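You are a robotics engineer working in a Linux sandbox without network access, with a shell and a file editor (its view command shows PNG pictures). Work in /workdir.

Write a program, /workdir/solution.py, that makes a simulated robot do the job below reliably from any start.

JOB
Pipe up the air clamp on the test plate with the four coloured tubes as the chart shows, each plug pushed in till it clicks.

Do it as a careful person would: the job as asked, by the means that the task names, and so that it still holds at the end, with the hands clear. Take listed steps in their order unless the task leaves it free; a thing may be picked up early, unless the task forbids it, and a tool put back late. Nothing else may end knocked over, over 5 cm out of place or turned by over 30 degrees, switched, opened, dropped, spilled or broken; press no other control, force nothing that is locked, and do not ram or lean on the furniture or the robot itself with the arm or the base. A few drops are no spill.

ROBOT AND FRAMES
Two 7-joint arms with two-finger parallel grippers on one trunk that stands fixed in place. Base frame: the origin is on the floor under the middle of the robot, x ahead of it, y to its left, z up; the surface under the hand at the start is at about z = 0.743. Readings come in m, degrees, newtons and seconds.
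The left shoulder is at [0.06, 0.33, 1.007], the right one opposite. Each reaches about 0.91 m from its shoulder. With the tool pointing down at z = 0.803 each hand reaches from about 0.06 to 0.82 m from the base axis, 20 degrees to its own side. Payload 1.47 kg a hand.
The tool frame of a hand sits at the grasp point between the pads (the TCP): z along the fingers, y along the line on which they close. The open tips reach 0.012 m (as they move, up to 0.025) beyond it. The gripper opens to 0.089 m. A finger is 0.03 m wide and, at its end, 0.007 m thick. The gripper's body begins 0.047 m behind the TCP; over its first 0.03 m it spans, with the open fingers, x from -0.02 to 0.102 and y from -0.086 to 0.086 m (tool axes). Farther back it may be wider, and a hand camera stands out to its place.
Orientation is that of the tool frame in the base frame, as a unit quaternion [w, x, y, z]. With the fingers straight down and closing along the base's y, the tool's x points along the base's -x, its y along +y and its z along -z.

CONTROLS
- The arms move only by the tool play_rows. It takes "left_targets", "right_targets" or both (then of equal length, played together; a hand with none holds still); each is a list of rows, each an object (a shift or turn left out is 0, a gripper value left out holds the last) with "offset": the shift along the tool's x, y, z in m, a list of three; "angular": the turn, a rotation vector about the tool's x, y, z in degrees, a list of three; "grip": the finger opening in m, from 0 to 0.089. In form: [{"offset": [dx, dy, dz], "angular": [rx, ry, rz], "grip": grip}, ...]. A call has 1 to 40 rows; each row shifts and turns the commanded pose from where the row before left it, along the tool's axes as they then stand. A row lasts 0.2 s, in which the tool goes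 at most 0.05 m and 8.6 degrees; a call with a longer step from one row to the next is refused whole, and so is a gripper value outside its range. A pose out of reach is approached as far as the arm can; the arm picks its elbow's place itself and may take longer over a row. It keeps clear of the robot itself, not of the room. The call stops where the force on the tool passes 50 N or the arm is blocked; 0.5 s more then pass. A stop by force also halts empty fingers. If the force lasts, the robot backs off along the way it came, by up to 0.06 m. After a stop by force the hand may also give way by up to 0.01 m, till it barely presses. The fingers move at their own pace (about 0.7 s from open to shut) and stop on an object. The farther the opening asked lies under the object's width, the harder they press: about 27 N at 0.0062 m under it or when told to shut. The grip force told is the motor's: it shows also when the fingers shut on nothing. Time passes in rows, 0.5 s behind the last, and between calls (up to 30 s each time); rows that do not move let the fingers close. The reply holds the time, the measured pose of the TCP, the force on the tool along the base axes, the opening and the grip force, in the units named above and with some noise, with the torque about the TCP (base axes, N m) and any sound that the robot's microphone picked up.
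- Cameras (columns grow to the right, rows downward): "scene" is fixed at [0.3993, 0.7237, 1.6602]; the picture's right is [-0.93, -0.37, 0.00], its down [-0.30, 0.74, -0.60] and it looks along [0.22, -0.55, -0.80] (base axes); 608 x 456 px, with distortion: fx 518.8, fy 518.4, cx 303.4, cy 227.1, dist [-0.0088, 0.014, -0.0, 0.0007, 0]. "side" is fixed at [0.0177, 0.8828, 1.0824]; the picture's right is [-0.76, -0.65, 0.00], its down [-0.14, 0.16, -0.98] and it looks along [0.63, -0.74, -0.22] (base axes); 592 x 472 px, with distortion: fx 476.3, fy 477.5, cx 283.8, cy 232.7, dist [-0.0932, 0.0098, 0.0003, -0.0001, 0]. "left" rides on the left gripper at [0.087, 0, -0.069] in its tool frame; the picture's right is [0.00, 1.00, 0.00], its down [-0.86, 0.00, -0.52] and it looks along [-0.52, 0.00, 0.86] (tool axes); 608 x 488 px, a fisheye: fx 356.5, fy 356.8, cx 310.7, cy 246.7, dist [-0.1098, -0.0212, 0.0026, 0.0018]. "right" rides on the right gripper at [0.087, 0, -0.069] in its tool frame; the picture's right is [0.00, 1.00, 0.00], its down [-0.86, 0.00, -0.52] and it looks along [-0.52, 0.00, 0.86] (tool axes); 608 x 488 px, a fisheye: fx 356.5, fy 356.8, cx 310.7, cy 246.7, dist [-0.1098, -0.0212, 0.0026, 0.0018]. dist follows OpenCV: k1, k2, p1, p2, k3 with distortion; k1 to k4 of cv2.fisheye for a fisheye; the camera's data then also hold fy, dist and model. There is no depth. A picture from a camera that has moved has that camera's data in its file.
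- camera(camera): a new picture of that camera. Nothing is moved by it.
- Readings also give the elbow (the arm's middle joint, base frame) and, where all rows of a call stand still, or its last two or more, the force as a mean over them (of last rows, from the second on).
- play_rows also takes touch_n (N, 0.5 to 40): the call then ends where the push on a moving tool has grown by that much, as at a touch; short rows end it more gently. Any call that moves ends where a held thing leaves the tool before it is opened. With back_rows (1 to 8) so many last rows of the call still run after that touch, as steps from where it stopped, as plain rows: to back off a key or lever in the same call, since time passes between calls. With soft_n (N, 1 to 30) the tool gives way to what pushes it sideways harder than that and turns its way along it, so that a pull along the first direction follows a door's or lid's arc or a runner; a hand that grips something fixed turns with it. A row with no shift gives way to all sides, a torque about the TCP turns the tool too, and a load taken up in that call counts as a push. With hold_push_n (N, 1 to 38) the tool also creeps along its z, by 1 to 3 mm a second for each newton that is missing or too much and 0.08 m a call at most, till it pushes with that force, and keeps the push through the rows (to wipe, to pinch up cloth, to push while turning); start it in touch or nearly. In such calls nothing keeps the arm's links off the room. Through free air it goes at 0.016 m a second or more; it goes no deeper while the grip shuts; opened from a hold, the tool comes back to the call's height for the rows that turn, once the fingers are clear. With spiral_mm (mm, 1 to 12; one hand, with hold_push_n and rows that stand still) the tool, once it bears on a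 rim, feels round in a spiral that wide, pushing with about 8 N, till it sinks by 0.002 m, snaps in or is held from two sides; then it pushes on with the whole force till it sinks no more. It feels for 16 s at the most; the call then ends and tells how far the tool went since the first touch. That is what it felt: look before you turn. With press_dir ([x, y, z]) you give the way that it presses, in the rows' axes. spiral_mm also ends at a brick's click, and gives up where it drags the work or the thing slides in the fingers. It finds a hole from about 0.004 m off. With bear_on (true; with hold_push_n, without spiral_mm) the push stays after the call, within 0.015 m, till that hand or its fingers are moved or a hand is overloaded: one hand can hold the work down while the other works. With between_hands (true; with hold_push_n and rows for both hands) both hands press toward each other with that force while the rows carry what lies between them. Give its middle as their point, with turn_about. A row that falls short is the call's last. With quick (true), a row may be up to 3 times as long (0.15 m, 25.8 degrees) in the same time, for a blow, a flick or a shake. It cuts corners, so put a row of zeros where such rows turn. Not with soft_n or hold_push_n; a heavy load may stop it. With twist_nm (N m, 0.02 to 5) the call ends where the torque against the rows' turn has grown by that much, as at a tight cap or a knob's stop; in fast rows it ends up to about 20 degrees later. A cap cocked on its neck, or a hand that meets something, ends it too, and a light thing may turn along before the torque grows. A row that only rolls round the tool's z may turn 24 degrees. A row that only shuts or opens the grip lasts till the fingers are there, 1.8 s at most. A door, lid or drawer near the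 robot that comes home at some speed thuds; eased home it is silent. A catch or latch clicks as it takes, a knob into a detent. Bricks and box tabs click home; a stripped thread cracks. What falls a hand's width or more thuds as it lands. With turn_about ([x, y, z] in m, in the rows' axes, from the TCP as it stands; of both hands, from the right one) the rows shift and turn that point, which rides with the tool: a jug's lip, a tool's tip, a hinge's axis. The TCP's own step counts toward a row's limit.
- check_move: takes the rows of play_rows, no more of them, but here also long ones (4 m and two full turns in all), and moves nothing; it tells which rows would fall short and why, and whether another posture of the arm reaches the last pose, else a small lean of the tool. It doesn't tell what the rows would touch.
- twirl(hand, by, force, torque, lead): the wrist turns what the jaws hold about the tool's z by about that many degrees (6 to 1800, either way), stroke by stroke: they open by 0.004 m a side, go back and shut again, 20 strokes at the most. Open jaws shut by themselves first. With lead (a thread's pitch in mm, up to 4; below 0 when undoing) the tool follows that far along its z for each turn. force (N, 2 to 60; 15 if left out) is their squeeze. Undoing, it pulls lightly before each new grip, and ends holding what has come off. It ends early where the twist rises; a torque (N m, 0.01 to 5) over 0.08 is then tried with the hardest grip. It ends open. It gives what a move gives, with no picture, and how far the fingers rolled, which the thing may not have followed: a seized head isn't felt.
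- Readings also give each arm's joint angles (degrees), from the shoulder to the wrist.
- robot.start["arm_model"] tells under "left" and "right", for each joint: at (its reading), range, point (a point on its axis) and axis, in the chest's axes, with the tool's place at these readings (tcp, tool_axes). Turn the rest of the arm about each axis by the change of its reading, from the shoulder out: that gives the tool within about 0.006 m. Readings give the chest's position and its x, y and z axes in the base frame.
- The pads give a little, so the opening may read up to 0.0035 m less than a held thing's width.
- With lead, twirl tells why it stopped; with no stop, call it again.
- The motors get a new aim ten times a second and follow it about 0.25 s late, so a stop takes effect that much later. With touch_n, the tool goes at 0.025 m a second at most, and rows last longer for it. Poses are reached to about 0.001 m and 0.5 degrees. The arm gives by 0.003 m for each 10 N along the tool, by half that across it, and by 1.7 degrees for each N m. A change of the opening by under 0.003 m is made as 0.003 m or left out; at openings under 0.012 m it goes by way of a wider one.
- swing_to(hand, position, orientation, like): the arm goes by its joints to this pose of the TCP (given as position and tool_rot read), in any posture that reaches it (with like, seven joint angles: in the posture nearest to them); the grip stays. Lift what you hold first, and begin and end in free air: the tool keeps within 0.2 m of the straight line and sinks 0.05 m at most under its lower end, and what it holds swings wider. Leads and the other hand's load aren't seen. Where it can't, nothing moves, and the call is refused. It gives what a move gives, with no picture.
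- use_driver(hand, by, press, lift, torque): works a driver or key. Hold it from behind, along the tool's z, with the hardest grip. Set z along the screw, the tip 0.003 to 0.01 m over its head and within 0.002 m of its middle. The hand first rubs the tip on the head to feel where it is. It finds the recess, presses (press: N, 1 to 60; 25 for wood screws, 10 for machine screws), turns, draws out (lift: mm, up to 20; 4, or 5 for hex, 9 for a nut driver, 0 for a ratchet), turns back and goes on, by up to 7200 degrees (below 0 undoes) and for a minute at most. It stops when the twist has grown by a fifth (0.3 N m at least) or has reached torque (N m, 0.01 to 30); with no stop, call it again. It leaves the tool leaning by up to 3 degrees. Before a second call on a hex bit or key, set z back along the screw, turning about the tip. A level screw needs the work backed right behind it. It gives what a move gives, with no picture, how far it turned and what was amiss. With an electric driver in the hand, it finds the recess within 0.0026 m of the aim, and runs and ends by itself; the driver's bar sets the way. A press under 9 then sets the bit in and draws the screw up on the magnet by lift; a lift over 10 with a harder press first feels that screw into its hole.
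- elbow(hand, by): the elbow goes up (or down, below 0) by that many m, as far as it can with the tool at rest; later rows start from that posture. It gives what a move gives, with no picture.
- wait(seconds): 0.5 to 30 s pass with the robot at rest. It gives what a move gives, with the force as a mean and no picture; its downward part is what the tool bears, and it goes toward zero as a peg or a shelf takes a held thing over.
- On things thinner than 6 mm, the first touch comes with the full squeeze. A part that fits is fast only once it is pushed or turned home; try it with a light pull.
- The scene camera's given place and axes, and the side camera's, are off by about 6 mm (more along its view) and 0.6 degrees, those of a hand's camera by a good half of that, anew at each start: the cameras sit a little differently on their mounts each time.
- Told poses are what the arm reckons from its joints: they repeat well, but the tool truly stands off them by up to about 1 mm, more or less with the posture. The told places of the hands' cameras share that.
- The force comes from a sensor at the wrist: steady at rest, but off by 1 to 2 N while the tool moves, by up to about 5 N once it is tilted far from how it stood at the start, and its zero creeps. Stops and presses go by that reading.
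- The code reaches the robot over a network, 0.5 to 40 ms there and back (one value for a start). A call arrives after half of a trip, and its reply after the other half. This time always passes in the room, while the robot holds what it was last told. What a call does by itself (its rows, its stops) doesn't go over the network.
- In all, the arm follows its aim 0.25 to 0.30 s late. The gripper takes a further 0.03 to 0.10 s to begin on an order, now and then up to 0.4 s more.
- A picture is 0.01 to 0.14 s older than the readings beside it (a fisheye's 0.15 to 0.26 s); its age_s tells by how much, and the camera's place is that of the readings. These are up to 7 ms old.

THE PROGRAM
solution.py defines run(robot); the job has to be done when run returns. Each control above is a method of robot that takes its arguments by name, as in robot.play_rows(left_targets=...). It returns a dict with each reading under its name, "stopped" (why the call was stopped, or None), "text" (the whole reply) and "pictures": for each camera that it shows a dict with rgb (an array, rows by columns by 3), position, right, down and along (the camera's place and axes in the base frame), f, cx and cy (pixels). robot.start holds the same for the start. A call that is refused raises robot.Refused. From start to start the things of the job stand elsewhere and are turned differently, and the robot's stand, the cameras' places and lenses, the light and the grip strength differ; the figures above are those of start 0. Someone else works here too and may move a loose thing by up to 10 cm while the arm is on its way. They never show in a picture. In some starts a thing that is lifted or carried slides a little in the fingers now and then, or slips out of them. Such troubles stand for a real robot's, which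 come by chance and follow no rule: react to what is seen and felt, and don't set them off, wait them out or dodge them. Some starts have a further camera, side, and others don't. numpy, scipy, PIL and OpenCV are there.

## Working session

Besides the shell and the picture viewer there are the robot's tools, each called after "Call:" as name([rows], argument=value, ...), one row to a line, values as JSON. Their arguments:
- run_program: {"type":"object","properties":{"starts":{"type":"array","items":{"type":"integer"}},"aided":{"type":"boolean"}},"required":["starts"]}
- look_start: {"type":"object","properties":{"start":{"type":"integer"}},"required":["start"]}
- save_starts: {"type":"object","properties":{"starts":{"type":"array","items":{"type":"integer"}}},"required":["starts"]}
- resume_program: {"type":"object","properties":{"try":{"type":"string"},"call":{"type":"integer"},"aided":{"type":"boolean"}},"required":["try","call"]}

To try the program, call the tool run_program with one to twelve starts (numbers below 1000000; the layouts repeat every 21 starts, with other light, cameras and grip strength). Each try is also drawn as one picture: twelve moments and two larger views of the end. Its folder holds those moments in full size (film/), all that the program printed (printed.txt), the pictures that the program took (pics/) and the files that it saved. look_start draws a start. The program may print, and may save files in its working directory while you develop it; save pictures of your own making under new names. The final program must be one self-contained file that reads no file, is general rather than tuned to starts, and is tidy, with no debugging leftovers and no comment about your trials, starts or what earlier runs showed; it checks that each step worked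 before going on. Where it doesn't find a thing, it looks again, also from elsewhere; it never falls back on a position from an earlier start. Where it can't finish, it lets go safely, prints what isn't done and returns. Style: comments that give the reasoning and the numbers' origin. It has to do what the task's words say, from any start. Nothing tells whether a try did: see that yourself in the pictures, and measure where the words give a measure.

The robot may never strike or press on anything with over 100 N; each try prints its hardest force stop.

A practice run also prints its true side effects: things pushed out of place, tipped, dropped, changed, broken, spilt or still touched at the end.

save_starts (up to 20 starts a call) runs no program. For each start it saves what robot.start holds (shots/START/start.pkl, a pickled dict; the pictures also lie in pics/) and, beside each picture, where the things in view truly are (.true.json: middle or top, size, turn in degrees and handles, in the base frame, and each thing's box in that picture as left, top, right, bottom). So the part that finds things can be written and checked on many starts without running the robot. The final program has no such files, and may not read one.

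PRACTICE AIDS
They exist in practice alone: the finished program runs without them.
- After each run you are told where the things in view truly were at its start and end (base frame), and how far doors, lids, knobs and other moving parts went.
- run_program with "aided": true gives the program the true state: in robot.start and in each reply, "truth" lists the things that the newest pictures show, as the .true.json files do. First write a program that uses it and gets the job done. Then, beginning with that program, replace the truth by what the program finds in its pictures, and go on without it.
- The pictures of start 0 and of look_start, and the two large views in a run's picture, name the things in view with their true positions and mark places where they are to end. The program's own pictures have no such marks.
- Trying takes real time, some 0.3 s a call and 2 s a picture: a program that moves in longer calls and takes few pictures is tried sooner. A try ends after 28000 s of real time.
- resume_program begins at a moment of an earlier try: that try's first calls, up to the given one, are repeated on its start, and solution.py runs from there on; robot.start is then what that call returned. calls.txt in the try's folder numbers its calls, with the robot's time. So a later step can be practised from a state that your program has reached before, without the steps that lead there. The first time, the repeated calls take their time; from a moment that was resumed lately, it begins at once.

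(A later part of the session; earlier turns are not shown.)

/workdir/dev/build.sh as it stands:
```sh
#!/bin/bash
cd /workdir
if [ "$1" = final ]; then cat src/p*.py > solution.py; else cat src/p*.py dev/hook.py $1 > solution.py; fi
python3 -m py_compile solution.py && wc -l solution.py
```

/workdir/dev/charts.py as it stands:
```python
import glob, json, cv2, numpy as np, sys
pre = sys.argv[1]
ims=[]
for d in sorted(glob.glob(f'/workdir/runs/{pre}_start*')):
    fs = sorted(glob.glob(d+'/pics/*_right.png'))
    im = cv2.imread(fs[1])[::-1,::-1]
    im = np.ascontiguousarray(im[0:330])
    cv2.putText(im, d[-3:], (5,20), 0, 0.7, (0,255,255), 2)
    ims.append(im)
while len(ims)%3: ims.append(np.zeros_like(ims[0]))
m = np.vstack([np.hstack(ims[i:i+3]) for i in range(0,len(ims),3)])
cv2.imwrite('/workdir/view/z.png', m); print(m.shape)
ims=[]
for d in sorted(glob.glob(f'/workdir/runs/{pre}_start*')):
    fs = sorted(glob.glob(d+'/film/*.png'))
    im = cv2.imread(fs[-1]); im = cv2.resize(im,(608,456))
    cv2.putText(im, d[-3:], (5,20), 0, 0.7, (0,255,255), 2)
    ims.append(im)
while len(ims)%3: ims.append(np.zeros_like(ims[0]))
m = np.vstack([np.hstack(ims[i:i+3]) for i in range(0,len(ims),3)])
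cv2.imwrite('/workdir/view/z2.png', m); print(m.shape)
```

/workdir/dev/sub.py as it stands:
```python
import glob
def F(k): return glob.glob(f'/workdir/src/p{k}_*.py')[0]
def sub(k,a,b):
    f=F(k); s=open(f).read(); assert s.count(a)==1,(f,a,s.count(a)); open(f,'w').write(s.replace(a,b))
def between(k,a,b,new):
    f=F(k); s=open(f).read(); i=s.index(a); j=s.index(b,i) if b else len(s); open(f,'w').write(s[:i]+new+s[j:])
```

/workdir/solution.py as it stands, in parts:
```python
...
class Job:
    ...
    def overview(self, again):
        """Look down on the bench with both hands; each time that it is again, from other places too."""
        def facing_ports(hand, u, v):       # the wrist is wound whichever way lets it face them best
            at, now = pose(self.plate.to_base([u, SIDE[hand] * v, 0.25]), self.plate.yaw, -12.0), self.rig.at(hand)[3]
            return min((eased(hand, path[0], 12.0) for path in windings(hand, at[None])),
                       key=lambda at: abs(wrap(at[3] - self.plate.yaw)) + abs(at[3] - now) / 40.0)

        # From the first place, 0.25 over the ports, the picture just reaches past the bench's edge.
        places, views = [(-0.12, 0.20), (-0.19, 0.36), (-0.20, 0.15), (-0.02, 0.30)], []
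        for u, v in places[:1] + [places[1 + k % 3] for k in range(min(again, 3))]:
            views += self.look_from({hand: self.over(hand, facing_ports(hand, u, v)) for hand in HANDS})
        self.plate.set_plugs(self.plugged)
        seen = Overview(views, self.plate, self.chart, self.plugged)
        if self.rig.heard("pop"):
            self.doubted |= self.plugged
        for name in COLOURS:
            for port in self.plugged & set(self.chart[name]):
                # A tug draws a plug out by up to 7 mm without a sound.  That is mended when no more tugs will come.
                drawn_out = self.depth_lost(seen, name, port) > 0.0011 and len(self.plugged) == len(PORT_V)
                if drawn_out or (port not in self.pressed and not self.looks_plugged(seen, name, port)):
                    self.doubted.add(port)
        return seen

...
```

View /workdir/view/z.png

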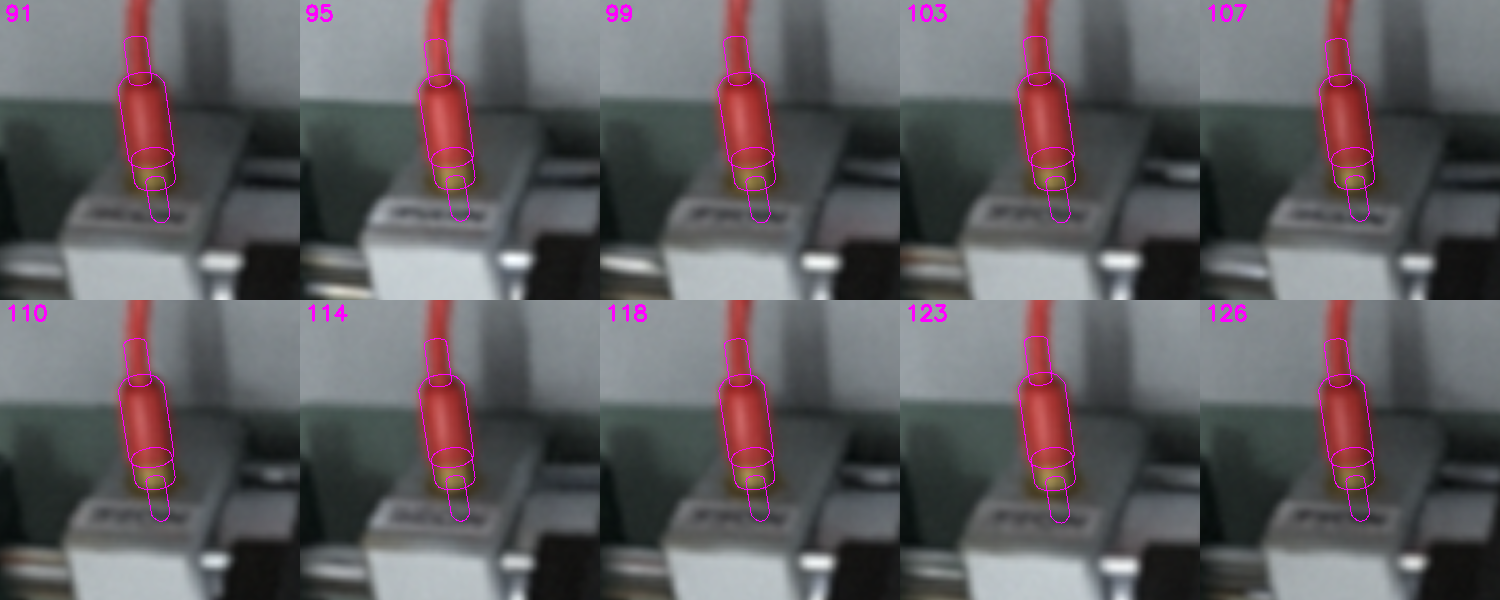

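```bash
cd /workdir/dev; python3 - <<'E'
from sub import *
sub(8,"> 0.0011 and","> 0.001 and")
E
cd ..; dev/build.sh final; cp solution.py dev/final_d.py; diff dev/final_c.py solution.py; python3 -m pyflakes solution.py 2>&1 | head; awk 'length>130' solution.py | wc -l
```

```text
1617 solution.py
1005a1006
>         self.depths = {}            # how deep each plug was seen to sit after its last push
1049,1050c1050,1055
<         self.doubted |= {port for name in COLOURS for port in self.chart[name]
<                          if port in self.plugged - self.pressed and not self.looks_plugged(seen, name, port)}
---
>         for name in COLOURS:
>             for port in self.plugged & set(self.chart[name]):
>                 # A tug draws a plug out by up to 7 mm without a sound.  That is mended when no more tugs will come.
>                 drawn_out = self.depth_lost(seen, name, port) > 0.001 and len(self.plugged) == len(PORT_V)
>                 if drawn_out or (port not in self.pressed and not self.looks_plugged(seen, name, port)):
>                     self.doubted.add(port)
1052a1058,1065
>     def depth_lost(self, seen, name, port):
>         """How far a plug has come out since the first look at it: good to 0.5 mm, as the camera's errors cancel."""
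>         home = Hold(name, before_port(self.plate, port, -0.012), self.plate.yaw)
>         plug = fit_plug(seen.nearest(home.point + STUB[0][0] * home.axis), home, lambda point, yaw, pitch: [
>             (point[2] - home.point[2]) / 0.00003, wrap(yaw - home.yaw) / 0.1, pitch / 0.1], "past_hand")
>         depth = plug.point @ home.axis
>         return self.depths.setdefault(port, depth) - depth if plug.quality > 0.55 else 0.0
> 
1332,1333c1345,1346
<             # Two views give the height to 1 mm and the slope to 2 degrees.  If the plug lies flat, or
<             # they disagree because it is still creeping over the bench, the bench gives them better.
---
>             # Two views give the height to 1 mm and the slope to 2 degrees.  If the plug lies flat, or they
>             # sink it into the plate, or disagree because it is still creeping, the bench gives them better.
1334a1348,1349
>             (u, v, _), rise = plate.to_plate(hold.point), both.point[2] - hold.point[2]
>             sunk = rise < -0.002 and u > PLATE[0] + TIP and abs(v) < PLATE[3] - TIP
1337c1352
<             if both.quality >= 0.68 and (abs(both.point[2] - hold.point[2]) > 0.0025 or abs(both.pitch) > 4.5):
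---
>             if both.quality >= 0.68 and not sunk and (abs(rise) > 0.0025 or abs(both.pitch) > 4.5):
1427c1442
<         if depth() < 0.003:     # in the bore it would be 5 mm deep by now, so it is on the rim
---
>         if depth() < 0.003:     # in the bore it would be 5 mm deep by now, so it seems to be on the rim
1429,1430c1444,1448
<             rig.call("play_rows", **{hand + "_targets": [{}] * 3}, hold_push_n=9.0, spiral_mm=5.0,
<                      press_dir=(inward @ axes(rig.at(hand))).tolist(), turn_about=tip.tolist())
---
>             if load() < -2.0:   # but the seal holds it back, with 3 N or more: the depth was misjudged
>                 hole = hole + (depth() - 0.004) * inward
>             else:
>                 rig.call("play_rows", **{hand + "_targets": [{}] * 3}, hold_push_n=9.0, spiral_mm=5.0,
>                          press_dir=(inward @ axes(rig.at(hand))).tolist(), turn_about=tip.tolist())
1477,1478c1495,1497
<     def press(self, port):
<         """Take hold of the plug in a port once more and push it home; or find that it is gone."""
---
>     def press(self, port, clicked=True):
>         """Take hold of the plug in a port once more and push it home; or find that it is gone.
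>         One that has not clicked before has to click now."""
1483c1502,1503
<         grasp = holding(before_port(plate, port, -0.008), plate.yaw)    # on the sleeve, home or 5 mm short
---
>         self.depths.pop(port, None)
>         grasp = holding(before_port(plate, port, -0.006), plate.yaw)    # on the sleeve, home or 7 mm short
1496c1516
<                 self.push(hand, IN_HAND + TIP * inward @ axes(grasp), plate.port(port), zero)
---
>                 clicked |= self.push(hand, IN_HAND + TIP * inward @ axes(grasp), plate.port(port), zero)
1498c1518
<                 self.plugged.discard(port)
---
>                 clicked = False
1500a1521
>         self.plugged = self.plugged | {port} if clicked else self.plugged - {port}
1526,1527c1547,1553
<             # A bent tube would spring off anywhere: unbend it before it is put down.
<             if hold.colour in self.raised() and rig.width(hand) > 0.002:
---
>             if rig.width(hand) < 0.009 and (rig.at(hand) - path[-1])[:3] @ self.plate.axes[0] > STAND_OFF / 2.0:
>                 self.leave(hand)        # lost during the push, the plug may well be standing in the port
>                 self.press(step.port, clicked=rig.heard("snap"))
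>                 if step.port in self.plugged:
>                     return
>             elif hold.colour in self.raised() and rig.width(hand) > 0.002:
>                 # A bent tube would spring off anywhere: unbend it before it is put down.
python3.13: No module named pyflakes
0
```

Call:
run_program(starts=[420,421,422,423,424,425,426,427,428,429,430,431])

```text
start 420: the program ran to its end; ended at 644 s after 373 calls; force stops 0; side effects: none; picture: runs/042_start420/film.png
truly, at the start (base frame, m): yellow air tube middle [0.646, -0.219, 0.753]; yellow plug middle [0.553, -0.091, 0.752], turned 27.0 degrees; yellow plug middle [0.736, -0.349, 0.752], turned -138.0 degrees; blue air tube middle [0.692, 0.156, 0.75]; blue plug middle [0.685, 0.318, 0.752], turned -1.0 degrees; blue plug middle [0.677, -0.005, 0.752], turned 178.0 degrees; red air tube middle [0.621, -0.145, 0.75]; red plug middle [0.62, 0.087, 0.752], turned 0.0 degrees; red plug middle [0.597, -0.376, 0.752], turned 5.0 degrees; green air tube middle [0.654, 0.336, 0.75]; green plug middle [0.639, 0.493, 0.752], turned 2.0 degrees; green plug middle [0.645, 0.179, 0.752], turned -180.0 degrees
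truly, at the end (base frame, m): yellow air tube middle [0.619, 0.331, 0.788]; yellow plug middle [0.702, 0.275, 0.79], turned -89.0 degrees; yellow plug middle [0.702, 0.39, 0.79], turned -89.0 degrees; blue air tube middle [0.618, 0.162, 0.783]; blue plug middle [0.702, 0.1, 0.79], turned -82.0 degrees; blue plug middle [0.702, 0.225, 0.79], turned 87.0 degrees; red air tube middle [0.613, -0.11, 0.774]; red plug middle [0.702, 0.05, 0.79], turned -90.0 degrees; red plug middle [0.702, -0.269, 0.79], turned -120.0 degrees; green air tube middle [0.619, -0.056, 0.781]; green plug middle [0.702, 0.0, 0.79], turned 75.0 degrees; green plug middle [0.702, -0.111, 0.79], turned -95.0 degrees; piping chart middle [0.949, -0.025, 0.873], turned -92.0 degrees
the chart shows yellow from M to G, blue from OUT to P, red from A to NOSE, green from B to REAR
left hand: blue tube at [0.703 0.154 0.749] to a better place
left hand: blue plug at [0.633 0.315 0.752] to P
  that failed: another tube is too near the blue plug at [0.636 0.317 0.752]
left hand: blue tube at [0.636 0.149 0.749] to a better place
left hand: yellow plug at [ 0.585 -0.074  0.752] to G
left hand: yellow plug at [0.415 0.153 0.746] to M
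left hand: blue plug at [0.539 0.174 0.752] to P
left hand: blue plug at [0.38  0.134 0.746] to OUT
left hand: green plug at [0.642 0.489 0.752] to B
right hand: green plug at [ 0.392 -0.023  0.746] to REAR
  that failed: a move was stopped: stopped in row 6 (right hand): the held thing left the tool; the commanded pose is now the measured one
left hand: green tube at [ 0.458 -0.025  0.743] to a better place
right hand: green plug at [ 0.43  -0.149  0.746] to REAR
right hand: red plug at [ 0.597 -0.375  0.752] to NOSE
left hand: red plug at [0.453 0.081 0.746] to A
done: all eight plugs clicked in

start 421: the program ran to its end; ended at 575 s after 355 calls; force stops 0; side effects: none; picture: runs/042_start421/film.png
truly, at the start (base frame, m): yellow air tube middle [0.504, -0.222, 0.75]; yellow plug middle [0.499, -0.065, 0.752], turned -1.0 degrees; yellow plug middle [0.487, -0.379, 0.752], turned 177.0 degrees; blue air tube middle [0.582, 0.233, 0.753]; blue plug middle [0.51, 0.378, 0.752], turned 24.0 degrees; blue plug middle [0.626, 0.078, 0.752], turned -161.0 degrees; red air tube middle [0.615, -0.213, 0.75]; red plug middle [0.564, 0.014, 0.752], turned 12.0 degrees; red plug middle [0.643, -0.443, 0.752], turned -175.0 degrees; green air tube middle [0.568, 0.234, 0.75]; green plug middle [0.619, 0.384, 0.752], turned -27.0 degrees; green plug middle [0.521, 0.083, 0.752], turned 171.0 degrees
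truly, at the end (base frame, m): yellow air tube middle [0.569, 0.282, 0.784]; yellow plug middle [0.652, 0.225, 0.79], turned -85.0 degrees; yellow plug middle [0.652, 0.34, 0.79], turned 82.0 degrees; blue air tube middle [0.568, 0.113, 0.784]; blue plug middle [0.652, 0.175, 0.79], turned 93.0 degrees; blue plug middle [0.652, 0.05, 0.79], turned 91.0 degrees; red air tube middle [0.562, -0.161, 0.769]; red plug middle [0.652, -0.319, 0.79], turned -71.0 degrees; red plug middle [0.652, 0.0, 0.79], turned 93.0 degrees; green air tube middle [0.571, -0.103, 0.778]; green plug middle [0.652, -0.05, 0.79], turned 95.0 degrees; green plug middle [0.652, -0.161, 0.79], turned -98.0 degrees
the chart shows yellow from M to G, blue from OUT to P, red from A to NOSE, green from B to REAR
right hand: red plug at [0.564 0.013 0.752] to NOSE
left hand: red plug at [ 0.334 -0.029  0.746] to A
  that failed: the fingers came down on something beside the red plug at [ 0.332 -0.026  0.739]
right hand: red tube at [ 0.385 -0.105  0.743] to a better place
left hand: red plug at [0.395 0.005 0.746] to A
right hand: green plug at [0.522 0.084 0.752] to REAR
left hand: green plug at [ 0.342 -0.137  0.746] to B
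left hand: blue plug at [0.484 0.299 0.752] to OUT
right hand: blue plug at [0.332 0.127 0.746] to P
  that failed: the fingers came down on something beside the blue plug at [0.329 0.127 0.742]
left hand: blue tube at [0.416 0.139 0.743] to a better place
right hand: blue plug at [0.399 0.023 0.746] to P
left hand: yellow plug at [ 0.481 -0.074  0.752] to G
left hand: yellow plug at [0.345 0.248 0.746] to M
done: all eight plugs clicked in

start 422: the program ran to its end; ended at 621 s after 381 calls; force stops 0; side effects: none; picture: runs/042_start422/film.png
truly, at the start (base frame, m): yellow air tube middle [0.497, -0.234, 0.75]; yellow plug middle [0.486, -0.077, 0.752], turned 1.0 degrees; yellow plug middle [0.484, -0.391, 0.752], turned 179.0 degrees; blue air tube middle [0.555, 0.042, 0.75]; blue plug middle [0.547, 0.204, 0.752], turned 0.0 degrees; blue plug middle [0.542, -0.12, 0.752], turned 179.0 degrees; red air tube middle [0.627, -0.112, 0.75]; red plug middle [0.613, 0.12, 0.753], turned 7.0 degrees; red plug middle [0.618, -0.344, 0.753], turned 174.0 degrees; green air tube middle [0.58, 0.102, 0.75]; green plug middle [0.575, 0.26, 0.752], turned -3.0 degrees; green plug middle [0.573, -0.056, 0.752], turned -177.0 degrees
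truly, at the end (base frame, m): yellow air tube middle [0.569, 0.231, 0.782]; yellow plug middle [0.652, 0.175, 0.79], turned 71.0 degrees; yellow plug middle [0.652, 0.29, 0.79], turned 91.0 degrees; blue air tube middle [0.568, 0.061, 0.78]; blue plug middle [0.652, 0.125, 0.79], turned 26.0 degrees; blue plug middle [0.652, 0.0, 0.79], turned -104.0 degrees; red air tube middle [0.562, -0.21, 0.775]; red plug middle [0.652, -0.05, 0.79], turned -81.0 degrees; red plug middle [0.652, -0.369, 0.79], turned -103.0 degrees; green air tube middle [0.574, -0.162, 0.774]; green plug middle [0.652, -0.1, 0.79], turned -73.0 degrees; green plug middle [0.652, -0.212, 0.79], turned 84.0 degrees; piping chart middle [0.879, -0.1, 0.873], turned -89.0 degrees
the chart shows yellow from M to G, blue from OUT to P, red from A to NOSE, green from B to REAR
right hand: red tube at [ 0.641 -0.15   0.749] to a better place
left hand: blue plug at [0.547 0.203 0.753] to OUT
  that failed: a move was stopped: stopped in row 6 (left hand): the held thing left the tool; the commanded pose is now the measured one
left hand: green plug at [0.574 0.255 0.753] to B
right hand: green plug at [ 0.362 -0.019  0.747] to REAR
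left hand: blue tube at [0.556 0.056 0.749] to a better place
left hand: blue plug at [0.559 0.375 0.753] to OUT
right hand: blue plug at [ 0.368 -0.017  0.747] to P
left hand: yellow plug at [ 0.486 -0.075  0.753] to G
left hand: yellow plug at [0.343 0.144 0.747] to M
  that failed: a move was stopped: stopped in row 6 (left hand): the held thing left the tool; the commanded pose is now the measured one
left hand: yellow tube at [0.413 0.128 0.743] to a better place
left hand: yellow plug at [0.391 0.302 0.747] to M
right hand: red plug at [ 0.52  -0.333  0.753] to NOSE
left hand: red plug at [ 0.394 -0.023  0.747] to A
done: all eight plugs clicked in

start 423: the program ran to its end; ended at 536 s after 315 calls; force stops 0; side effects: none; picture: runs/042_start423/film.png
truly, at the start (base frame, m): yellow air tube middle [0.52, -0.118, 0.753]; yellow plug middle [0.531, 0.039, 0.752], turned -9.0 degrees; yellow plug middle [0.496, -0.274, 0.752], turned 177.0 degrees; blue air tube middle [0.603, 0.178, 0.75]; blue plug middle [0.584, 0.339, 0.752], turned 4.0 degrees; blue plug middle [0.599, 0.016, 0.752], turned -180.0 degrees; red air tube middle [0.543, -0.194, 0.75]; red plug middle [0.473, 0.027, 0.752], turned 19.0 degrees; red plug middle [0.583, -0.422, 0.752], turned -171.0 degrees; green air tube middle [0.626, 0.265, 0.753]; green plug middle [0.658, 0.418, 0.752], turned -14.0 degrees; green plug middle [0.56, 0.124, 0.753], turned 160.0 degrees
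truly, at the end (base frame, m): yellow air tube middle [0.569, 0.282, 0.785]; yellow plug middle [0.652, 0.225, 0.79], turned -88.0 degrees; yellow plug middle [0.652, 0.34, 0.79], turned -91.0 degrees; blue air tube middle [0.569, 0.109, 0.779]; blue plug middle [0.652, 0.175, 0.79], turned -78.0 degrees; blue plug middle [0.652, 0.05, 0.79], turned 88.0 degrees; red air tube middle [0.563, -0.16, 0.776]; red plug middle [0.652, 0.0, 0.79], turned -92.0 degrees; red plug middle [0.652, -0.319, 0.79], turned -104.0 degrees; green air tube middle [0.569, -0.105, 0.785]; green plug middle [0.652, -0.161, 0.79], turned -83.0 degrees; green plug middle [0.652, -0.05, 0.79], turned -89.0 degrees
the chart shows yellow from M to G, blue from OUT to P, red from A to NOSE, green from B to REAR
left hand: green plug at [0.559 0.125 0.752] to B
right hand: green plug at [ 0.345 -0.079  0.746] to REAR
left hand: blue plug at [0.583 0.338 0.752] to OUT
right hand: blue plug at [0.332 0.146 0.746] to P
left hand: yellow plug at [0.53  0.038 0.752] to G
left hand: yellow plug at [0.341 0.201 0.746] to M
right hand: red plug at [ 0.583 -0.422  0.752] to NOSE
right hand: red tube at [ 0.452 -0.081  0.749] to a better place
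left hand: red plug at [0.366 0.005 0.746] to A
done: all eight plugs clicked in

start 424: the program ran to its end; ended at 643 s after 379 calls; force stops 0; side effects: none; picture: runs/042_start424/film.png
truly, at the start (base frame, m): yellow air tube middle [0.65, -0.177, 0.75]; yellow plug middle [0.638, -0.02, 0.752], turned 1.0 degrees; yellow plug middle [0.638, -0.334, 0.752], turned 179.0 degrees; blue air tube middle [0.639, 0.119, 0.755]; blue plug middle [0.802, 0.123, 0.753], turned -95.0 degrees; blue plug middle [0.476, 0.123, 0.747], turned 104.0 degrees; red air tube middle [0.58, -0.197, 0.75]; red plug middle [0.599, 0.035, 0.752], turned -6.0 degrees; red plug middle [0.538, -0.425, 0.752], turned 168.0 degrees; green air tube middle [0.566, 0.282, 0.75]; green plug middle [0.519, 0.432, 0.752], turned 12.0 degrees; green plug middle [0.598, 0.127, 0.752], turned -163.0 degrees
truly, at the end (base frame, m): yellow air tube middle [0.619, 0.281, 0.784]; yellow plug middle [0.702, 0.225, 0.79], turned -57.0 degrees; yellow plug middle [0.702, 0.34, 0.79], turned -80.0 degrees; blue air tube middle [0.618, 0.113, 0.784]; blue plug middle [0.702, 0.175, 0.79], turned 89.0 degrees; blue plug middle [0.702, 0.05, 0.79], turned 89.0 degrees; red air tube middle [0.61, -0.16, 0.776]; red plug middle [0.702, -0.319, 0.79], turned -79.0 degrees; red plug middle [0.702, 0.0, 0.79], turned 91.0 degrees; green air tube middle [0.621, -0.108, 0.776]; green plug middle [0.702, -0.161, 0.79], turned 93.0 degrees; green plug middle [0.702, -0.05, 0.79], turned 86.0 degrees; piping chart middle [0.932, 0.036, 0.873], turned -93.0 degrees
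the chart shows yellow from M to G, blue from OUT to P, red from A to NOSE, green from B to REAR
left hand: green tube at [0.574 0.29  0.749] to a better place
left hand: yellow plug at [ 0.639 -0.02   0.752] to G
left hand: yellow plug at [0.402 0.142 0.746] to M
right hand: green plug at [ 0.547 -0.122  0.752] to B
right hand: green plug at [ 0.392 -0.078  0.746] to REAR
right hand: red plug at [ 0.537 -0.422  0.752] to NOSE
  that failed: the red tube caught on something or slipped
left hand: blue tube at [0.623 0.103 0.749] to a better place
left hand: blue plug at [0.552 0.192 0.752] to P
left hand: blue plug at [0.384 0.075 0.746] to OUT
right hand: red plug at [0.596 0.033 0.752] to NOSE
right hand: red tube at [ 0.502 -0.179  0.749] to a better place
left hand: red plug at [0.488 0.011 0.746] to a better place
left hand: red plug at [ 0.44  -0.001  0.746] to A
done: all eight plugs clicked in

start 425: the program ran to its end; ended at 603 s after 345 calls; force stops 0; side effects: none; picture: runs/042_start425/film.png
truly, at the start (base frame, m): yellow air tube middle [0.59, -0.149, 0.75]; yellow plug middle [0.592, 0.008, 0.752], turned -4.0 degrees; yellow plug middle [0.565, -0.304, 0.752], turned 174.0 degrees; blue air tube middle [0.739, 0.32, 0.75]; blue plug middle [0.859, 0.428, 0.747], turned 132.0 degrees; blue plug middle [0.638, 0.194, 0.753], turned -50.0 degrees; red air tube middle [0.616, -0.123, 0.75]; red plug middle [0.611, 0.109, 0.752], turned 0.0 degrees; red plug middle [0.597, -0.354, 0.752], turned 173.0 degrees; green air tube middle [0.653, 0.373, 0.751]; green plug middle [0.698, 0.523, 0.753], turned 167.0 degrees; green plug middle [0.633, 0.217, 0.752], turned -11.0 degrees
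truly, at the end (base frame, m): yellow air tube middle [0.622, 0.336, 0.775]; yellow plug middle [0.702, 0.275, 0.79], turned 95.0 degrees; yellow plug middle [0.702, 0.39, 0.79], turned 87.0 degrees; blue air tube middle [0.62, 0.167, 0.778]; blue plug middle [0.702, 0.1, 0.79], turned 93.0 degrees; blue plug middle [0.702, 0.225, 0.79], turned 86.0 degrees; red air tube middle [0.613, -0.11, 0.776]; red plug middle [0.702, 0.05, 0.79], turned -86.0 degrees; red plug middle [0.702, -0.269, 0.79], turned -102.0 degrees; green air tube middle [0.619, -0.056, 0.787]; green plug middle [0.702, 0.0, 0.79], turned 90.0 degrees; green plug middle [0.702, -0.111, 0.79], turned 91.0 degrees; piping chart middle [0.953, 0.129, 0.873], turned -90.0 degrees
the chart shows yellow from M to G, blue from OUT to P, red from A to NOSE, green from B to REAR
left hand: blue tube at [0.652 0.211 0.749] to a better place
  that failed: another tube is too near the blue tube at [0.644 0.201 0.749]
left hand: green plug at [0.697 0.522 0.753] to B
right hand: green plug at [ 0.393 -0.005  0.747] to REAR
right hand: yellow tube at [ 0.6   -0.154  0.749] to a better place
right hand: red plug at [ 0.597 -0.353  0.753] to NOSE
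left hand: red plug at [0.448 0.078 0.747] to A
left hand: blue tube at [0.653 0.211 0.749] to a better place
left hand: blue plug at [0.604 0.459 0.753] to P
left hand: blue plug at [0.382 0.145 0.747] to OUT
left hand: yellow plug at [0.532 0.145 0.753] to G
left hand: yellow plug at [0.394 0.269 0.747] to M
done: all eight plugs clicked in

start 426: the program ran to its end; ended at 648 s after 353 calls; force stops 0; side effects: none; picture: runs/042_start426/film.png
truly, at the start (base frame, m): yellow air tube middle [0.55, -0.126, 0.75]; yellow plug middle [0.573, 0.028, 0.752], turned -9.0 degrees; yellow plug middle [0.496, -0.273, 0.752], turned 161.0 degrees; blue air tube middle [0.573, 0.257, 0.752]; blue plug middle [0.621, 0.412, 0.753], turned -158.0 degrees; blue plug middle [0.512, 0.106, 0.752], turned -17.0 degrees; red air tube middle [0.631, -0.145, 0.75]; red plug middle [0.61, 0.087, 0.752], turned 2.0 degrees; red plug middle [0.636, -0.377, 0.752], turned 172.0 degrees; green air tube middle [0.591, 0.312, 0.75]; green plug middle [0.56, 0.466, 0.752], turned 7.0 degrees; green plug middle [0.599, 0.156, 0.752], turned -174.0 degrees
truly, at the end (base frame, m): yellow air tube middle [0.569, 0.331, 0.784]; yellow plug middle [0.652, 0.275, 0.79], turned 66.0 degrees; yellow plug middle [0.652, 0.39, 0.79], turned -73.0 degrees; blue air tube middle [0.573, 0.168, 0.771]; blue plug middle [0.651, 0.225, 0.79], turned 78.0 degrees; blue plug middle [0.652, 0.1, 0.79], turned 100.0 degrees; red air tube middle [0.562, -0.11, 0.778]; red plug middle [0.652, 0.05, 0.79], turned -87.0 degrees; red plug middle [0.652, -0.269, 0.79], turned -95.0 degrees; green air tube middle [0.571, -0.058, 0.776]; green plug middle [0.652, 0.0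, 0.79], turned 70.0 degrees; green plug middle [0.652, -0.111, 0.79], turned 93.0 degrees
the chart shows yellow from M to G, blue from OUT to P, red from A to NOSE, green from B to REAR
left hand: blue plug at [0.512 0.107 0.752] to P
left hand: blue plug at [0.331 0.15  0.746] to OUT
left hand: yellow plug at [0.573 0.027 0.752] to G
left hand: yellow plug at [0.36  0.168 0.746] to M
left hand: red tube at [ 0.626 -0.061  0.749] to a better place
left hand: green plug at [0.559 0.461 0.752] to B
right hand: green plug at [ 0.343 -0.038  0.746] to REAR
right hand: red plug at [0.554 0.089 0.752] to NOSE
  that failed: the red plug at [0.556 0.091 0.752] cannot be taken as it lies
right hand: red tube at [ 0.586 -0.203  0.749] to a better place
right hand: red tube at [ 0.556 -0.15   0.749] to a better place
right hand: red plug at [ 0.482 -0.248  0.752] to NOSE
left hand: red plug at [0.415 0.081 0.746] to A
done: all eight plugs clicked in

start 427: the program ran to its end; ended at 613 s after 383 calls; force stops 0; side effects: none; picture: runs/042_start427/film.png
truly, at the start (base frame, m): yellow air tube middle [0.527, -0.246, 0.75]; yellow plug middle [0.533, -0.089, 0.752], turned -5.0 degrees; yellow plug middle [0.498, -0.4, 0.752], turned 173.0 degrees; blue air tube middle [0.591, 0.155, 0.75]; blue plug middle [0.634, 0.311, 0.752], turned -19.0 degrees; blue plug middle [0.526, 0.006, 0.753], turned 151.0 degrees; red air tube middle [0.611, -0.124, 0.75]; red plug middle [0.625, 0.107, 0.752], turned -5.0 degrees; red plug middle [0.573, -0.353, 0.752], turned 169.0 degrees; green air tube middle [0.546, 0.195, 0.751]; green plug middle [0.505, 0.347, 0.752], turned -168.0 degrees; green plug middle [0.565, 0.039, 0.753], turned -16.0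 degrees
truly, at the end (base frame, m): yellow air tube middle [0.569, 0.231, 0.784]; yellow plug middle [0.652, 0.175, 0.79], turned -96.0 degrees; yellow plug middle [0.652, 0.29, 0.79], turned 88.0 degrees; blue air tube middle [0.567, 0.062, 0.783]; blue plug middle [0.652, 0.125, 0.79], turned 97.0 degrees; blue plug middle [0.652, 0.0, 0.79], turned 90.0 degrees; red air tube middle [0.563, -0.209, 0.769]; red plug middle [0.652, -0.05, 0.79], turned -80.0 degrees; red plug middle [0.652, -0.369, 0.79], turned 101.0 degrees; green air tube middle [0.574, -0.162, 0.774]; green plug middle [0.652, -0.1, 0.79], turned -79.0 degrees; green plug middle [0.652, -0.212, 0.79], turned 99.0 degrees
the chart shows yellow from M to G, blue from OUT to P, red from A to NOSE, green from B to REAR
left hand: yellow plug at [ 0.532 -0.089  0.752] to G
left hand: yellow plug at [0.342 0.141 0.746] to M
right hand: red plug at [ 0.573 -0.353  0.752] to NOSE
right hand: red tube at [ 0.341 -0.279  0.743] to a better place
left hand: red plug at [ 0.362 -0.043  0.746] to A
right hand: blue plug at [0.526 0.007 0.752] to P
  that failed: the blue plug has slid in the fingers
right hand: blue tube at [0.459 0.07  0.749] to a better place
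left hand: green plug at [0.531 0.359 0.752] to B
right hand: green plug at [ 0.343 -0.087  0.746] to REAR
left hand: blue plug at [0.509 0.153 0.752] to OUT
right hand: blue plug at [0.331 0.069 0.746] to P
  that failed: the fingers came down on something beside the blue plug at [0.329 0.069 0.742]
left hand: blue tube at [0.411 0.079 0.743] to a better place
right hand: blue plug at [ 0.396 -0.026  0.746] to P
done: all eight plugs clicked in

start 428: the program ran to its end; ended at 645 s after 388 calls; force stops 0; side effects: none; picture: runs/042_start428/film.png
truly, at the start (base frame, m): yellow air tube middle [0.557, -0.188, 0.753]; yellow plug middle [0.49, -0.044, 0.752], turned 18.0 degrees; yellow plug middle [0.616, -0.334, 0.752], turned -150.0 degrees; blue air tube middle [0.536, 0.297, 0.75]; blue plug middle [0.515, 0.458, 0.752], turned 4.0 degrees; blue plug middle [0.534, 0.135, 0.752], turned -178.0 degrees; red air tube middle [0.556, -0.159, 0.75]; red plug middle [0.577, 0.072, 0.752], turned -2.0 degrees; red plug middle [0.511, -0.386, 0.752], turned 172.0 degrees; green air tube middle [0.629, 0.288, 0.75]; green plug middle [0.624, 0.445, 0.752], turned -2.0 degrees; green plug middle [0.612, 0.132, 0.752], turned 177.0 degrees
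truly, at the end (base frame, m): yellow air tube middle [0.569, 0.331, 0.787]; yellow plug middle [0.652, 0.275, 0.79], turned -89.0 degrees; yellow plug middle [0.652, 0.39, 0.79], turned -85.0 degrees; blue air tube middle [0.568, 0.162, 0.781]; blue plug middle [0.652, 0.1, 0.79], turned -79.0 degrees; blue plug middle [0.652, 0.225, 0.79], turned 107.0 degrees; red air tube middle [0.559, -0.109, 0.777]; red plug middle [0.651, 0.05, 0.789], turned 102.0 degrees; red plug middle [0.652, -0.269, 0.79], turned -66.0 degrees; green air tube middle [0.569, -0.055, 0.786]; green plug middle [0.652, 0.0, 0.79], turned 89.0 degrees; green plug middle [0.652, -0.111, 0.79], turned 92.0 degrees; piping chart middle [0.92, -0.04, 0.873], turned -87.0 degrees
the chart shows yellow from M to G, blue from OUT to P, red from A to NOSE, green from B to REAR
left hand: green tube at [0.616 0.18  0.749] to a better place
left hand: blue plug at [0.516 0.456 0.753] to P
left hand: blue plug at [0.333 0.135 0.747] to OUT
left hand: yellow plug at [ 0.49  -0.045  0.753] to G
left hand: yellow plug at [0.344 0.24  0.747] to M
right hand: green plug at [0.489 0.044 0.753] to REAR
left hand: green plug at [ 0.344 -0.099  0.747] to B
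right hand: red plug at [ 0.51  -0.385  0.753] to NOSE
  that failed: the red tube caught on something or slipped
right hand: red tube at [ 0.558 -0.175  0.749] to a better place
right hand: red plug at [ 0.487 -0.22   0.753] to NOSE
right hand: red tube at [ 0.451 -0.125  0.749] to a better place
left hand: red plug at [0.436 0.064 0.747] to a better place
left hand: red plug at [0.391 0.051 0.747] to A
done: all eight plugs clicked in

start 429: the program ran to its end; ended at 835 s after 468 calls; force stops 0; side effects: none; picture: runs/042_start429/film.png
truly, at the start (base frame, m): yellow air tube middle [0.67, -0.353, 0.75]; yellow plug middle [0.661, -0.196, 0.752], turned 0.0 degrees; yellow plug middle [0.655, -0.51, 0.752], turned 178.0 degrees; blue air tube middle [0.599, -0.044, 0.75]; blue plug middle [0.595, 0.118, 0.752], turned -2.0 degrees; blue plug middle [0.579, -0.205, 0.752], turned 176.0 degrees; red air tube middle [0.651, -0.349, 0.75]; red plug middle [0.639, -0.117, 0.752], turned 2.0 degrees; red plug middle [0.64, -0.581, 0.752], turned 176.0 degrees; green air tube middle [0.611, 0.154, 0.75]; green plug middle [0.574, 0.307, 0.752], turned 10.0 degrees; green plug middle [0.625, -0.003, 0.752], turned -172.0 degrees
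truly, at the end (base frame, m): yellow air tube middle [0.619, 0.133, 0.786]; yellow plug middle [0.702, 0.19, 0.79], turned 87.0 degrees; yellow plug middle [0.702, 0.075, 0.79], turned 84.0 degrees; blue air tube middle [0.622, -0.035, 0.773]; blue plug middle [0.702, 0.025, 0.79], turned 48.0 degrees; blue plug middle [0.702, -0.1, 0.79], turned -104.0 degrees; red air tube middle [0.608, -0.309, 0.782]; red plug middle [0.702, -0.15, 0.79], turned 95.0 degrees; red plug middle [0.702, -0.469, 0.79], turned -80.0 degrees; green air tube middle [0.619, -0.256, 0.78]; green plug middle [0.702, -0.311, 0.789], turned 71.0 degrees; green plug middle [0.702, -0.2, 0.79], turned -103.0 degrees
the chart shows yellow from M to G, blue from OUT to P, red from A to NOSE, green from B to REAR
right hand: yellow tube at [ 0.657 -0.467  0.749] to a better place
left hand: green tube at [0.622 0.152 0.749] to a better place
right hand: blue plug at [ 0.579 -0.204  0.752] to P
left hand: blue plug at [ 0.381 -0.071  0.746] to OUT
right hand: yellow tube at [ 0.619 -0.377  0.749] to a better place
right hand: green tube at [0.584 0.105 0.749] to a better place
right hand: green plug at [ 0.613 -0.546  0.752] to B
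right hand: green plug at [ 0.391 -0.177  0.746] to REAR
left hand: yellow plug at [ 0.559 -0.146  0.752] to G
  that failed: the yellow plug at [ 0.56  -0.146  0.754] cannot be taken as it lies
right hand: yellow tube at [ 0.535 -0.299  0.749] to a better place
right hand: red plug at [ 0.513 -0.131  0.752] to NOSE
pressing NOSE again
right hand: red tube at [ 0.503 -0.344  0.749] to a better place
left hand: red plug at [ 0.489 -0.136  0.746] to a better place
right hand: red plug at [ 0.44  -0.149  0.746] to A
left hand: yellow plug at [ 0.495 -0.063  0.746] to a better place
left hand: yellow plug at [ 0.437 -0.057  0.746] to G
left hand: yellow plug at [0.393 0.082 0.746] to M
done: all eight plugs clicked in

start 430: the program ran to its end; ended at 533 s after 318 calls; force stops 0; side effects: none; picture: runs/042_start430/film.png
truly, at the start (base frame, m): yellow air tube middle [0.466, -0.292, 0.75]; yellow plug middle [0.477, -0.136, 0.752], turned -7.0 degrees; yellow plug middle [0.433, -0.446, 0.752], turned 171.0 degrees; blue air tube middle [0.429, 0.226, 0.752]; blue plug middle [0.272, 0.191, 0.734], turned -91.0 degrees; blue plug middle [0.584, 0.277, 0.753], turned 111.0 degrees; red air tube middle [0.511, -0.092, 0.75]; red plug middle [0.492, 0.14, 0.752], turned 3.0 degrees; red plug middle [0.515, -0.324, 0.752], turned -178.0 degrees; green air tube middle [0.587, 0.104, 0.75]; green plug middle [0.546, 0.255, 0.752], turned 13.0 degrees; green plug middle [0.599, -0.052, 0.752], turned -174.0 degrees; piping chart middle [0.846, -0.097, 0.873], turned -91.0 degrees
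truly, at the end (base frame, m): yellow air tube middle [0.519, 0.231, 0.783]; yellow plug middle [0.602, 0.175, 0.79], turned -85.0 degrees; yellow plug middle [0.602, 0.29, 0.79], turned 94.0 degrees; blue air tube middle [0.523, 0.064, 0.774]; blue plug middle [0.602, 0.0, 0.79], turned 92.0 degrees; blue plug middle [0.602, 0.125, 0.79], turned 92.0 degrees; red air tube middle [0.513, -0.21, 0.776]; red plug middle [0.602, -0.05, 0.79], turned -90.0 degrees; red plug middle [0.602, -0.369, 0.79], turned -125.0 degrees; green air tube middle [0.523, -0.16, 0.775]; green plug middle [0.602, -0.1, 0.79], turned 73.0 degrees; green plug middle [0.602, -0.211, 0.79], turned 87.0 degrees; piping chart middle [0.846, -0.097, 0.873], turned -91.0 degrees
the chart shows yellow from M to G, blue from OUT to P, red from A to NOSE, green from B to REAR
left hand: blue plug at [0.275 0.189 0.746] to OUT
  that failed: the fingers came down on something beside the blue plug at [0.273 0.191 0.734]
right hand: blue plug at [0.275 0.189 0.746] to P
left hand: blue plug at [0.281 0.054 0.746] to OUT
left hand: green plug at [0.539 0.251 0.752] to B
right hand: green plug at [ 0.291 -0.123  0.746] to REAR
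left hand: yellow plug at [ 0.429 -0.125  0.752] to G
left hand: yellow plug at [0.29  0.15  0.746] to M
right hand: red plug at [ 0.514 -0.323  0.752] to NOSE
left hand: red plug at [ 0.328 -0.036  0.746] to A
done: all eight plugs clicked in

start 431: the program ran to its end; ended at 526 s after 334 calls; force stops 0; side effects: none; picture: runs/042_start431/film.png
truly, at the start (base frame, m): yellow air tube middle [0.473, -0.287, 0.75]; yellow plug middle [0.457, -0.131, 0.752], turned 3.0 degrees; yellow plug middle [0.467, -0.444, 0.752], turned -179.0 degrees; blue air tube middle [0.567, 0.214, 0.75]; blue plug middle [0.557, 0.376, 0.752], turned 0.0 degrees; blue plug middle [0.553, 0.053, 0.752], turned 178.0 degrees; red air tube middle [0.513, -0.238, 0.75]; red plug middle [0.496, -0.006, 0.752], turned 3.0 degrees; red plug middle [0.505, -0.469, 0.752], turned 176.0 degrees; green air tube middle [0.491, 0.131, 0.75]; green plug middle [0.502, 0.288, 0.752], turned -8.0 degrees; green plug middle [0.457, -0.022, 0.752], turned 171.0 degrees
truly, at the end (base frame, m): yellow air tube middle [0.519, 0.231, 0.784]; yellow plug middle [0.602, 0.175, 0.79], turned -80.0 degrees; yellow plug middle [0.602, 0.29, 0.79], turned 55.0 degrees; blue air tube middle [0.522, 0.056, 0.774]; blue plug middle [0.602, 0.125, 0.79], turned -78.0 degrees; blue plug middle [0.602, 0.0, 0.79], turned -96.0 degrees; red air tube middle [0.512, -0.21, 0.778]; red plug middle [0.602, -0.05, 0.79], turned -92.0 degrees; red plug middle [0.602, -0.369, 0.79], turned -96.0 degrees; green air tube middle [0.523, -0.153, 0.773]; green plug middle [0.602, -0.1, 0.79], turned 88.0 degrees; green plug middle [0.602, -0.211, 0.789], turned 178.0 degrees
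the chart shows yellow from M to G, blue from OUT to P, red from A to NOSE, green from B to REAR
right hand: green plug at [ 0.457 -0.02   0.753] to REAR
left hand: green plug at [ 0.295 -0.171  0.747] to B
left hand: blue plug at [0.557 0.376 0.753] to OUT
right hand: blue plug at [0.281 0.074 0.747] to P
left hand: yellow plug at [ 0.428 -0.142  0.753] to G
left hand: yellow plug at [0.293 0.136 0.747] to M
right hand: red plug at [ 0.507 -0.469  0.753] to NOSE
left hand: red plug at [ 0.298 -0.056  0.747] to A
pressing REAR again
done: all eight plugs clicked in
```

```bash
cd /workdir; cmp solution.py dev/final_d.py && echo same; wc -l solution.py; python3 dev/charts.py 042; ls -la view/z2.png; ls runs/042 | head -30
```

```text
same
1617 solution.py
(1320, 1824, 3)
(1824, 1824, 3)
-rw-r--r-- 1 agent agent 3889292 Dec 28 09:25 view/z2.pngls: cannot access 'runs/042': No such file or directory
```

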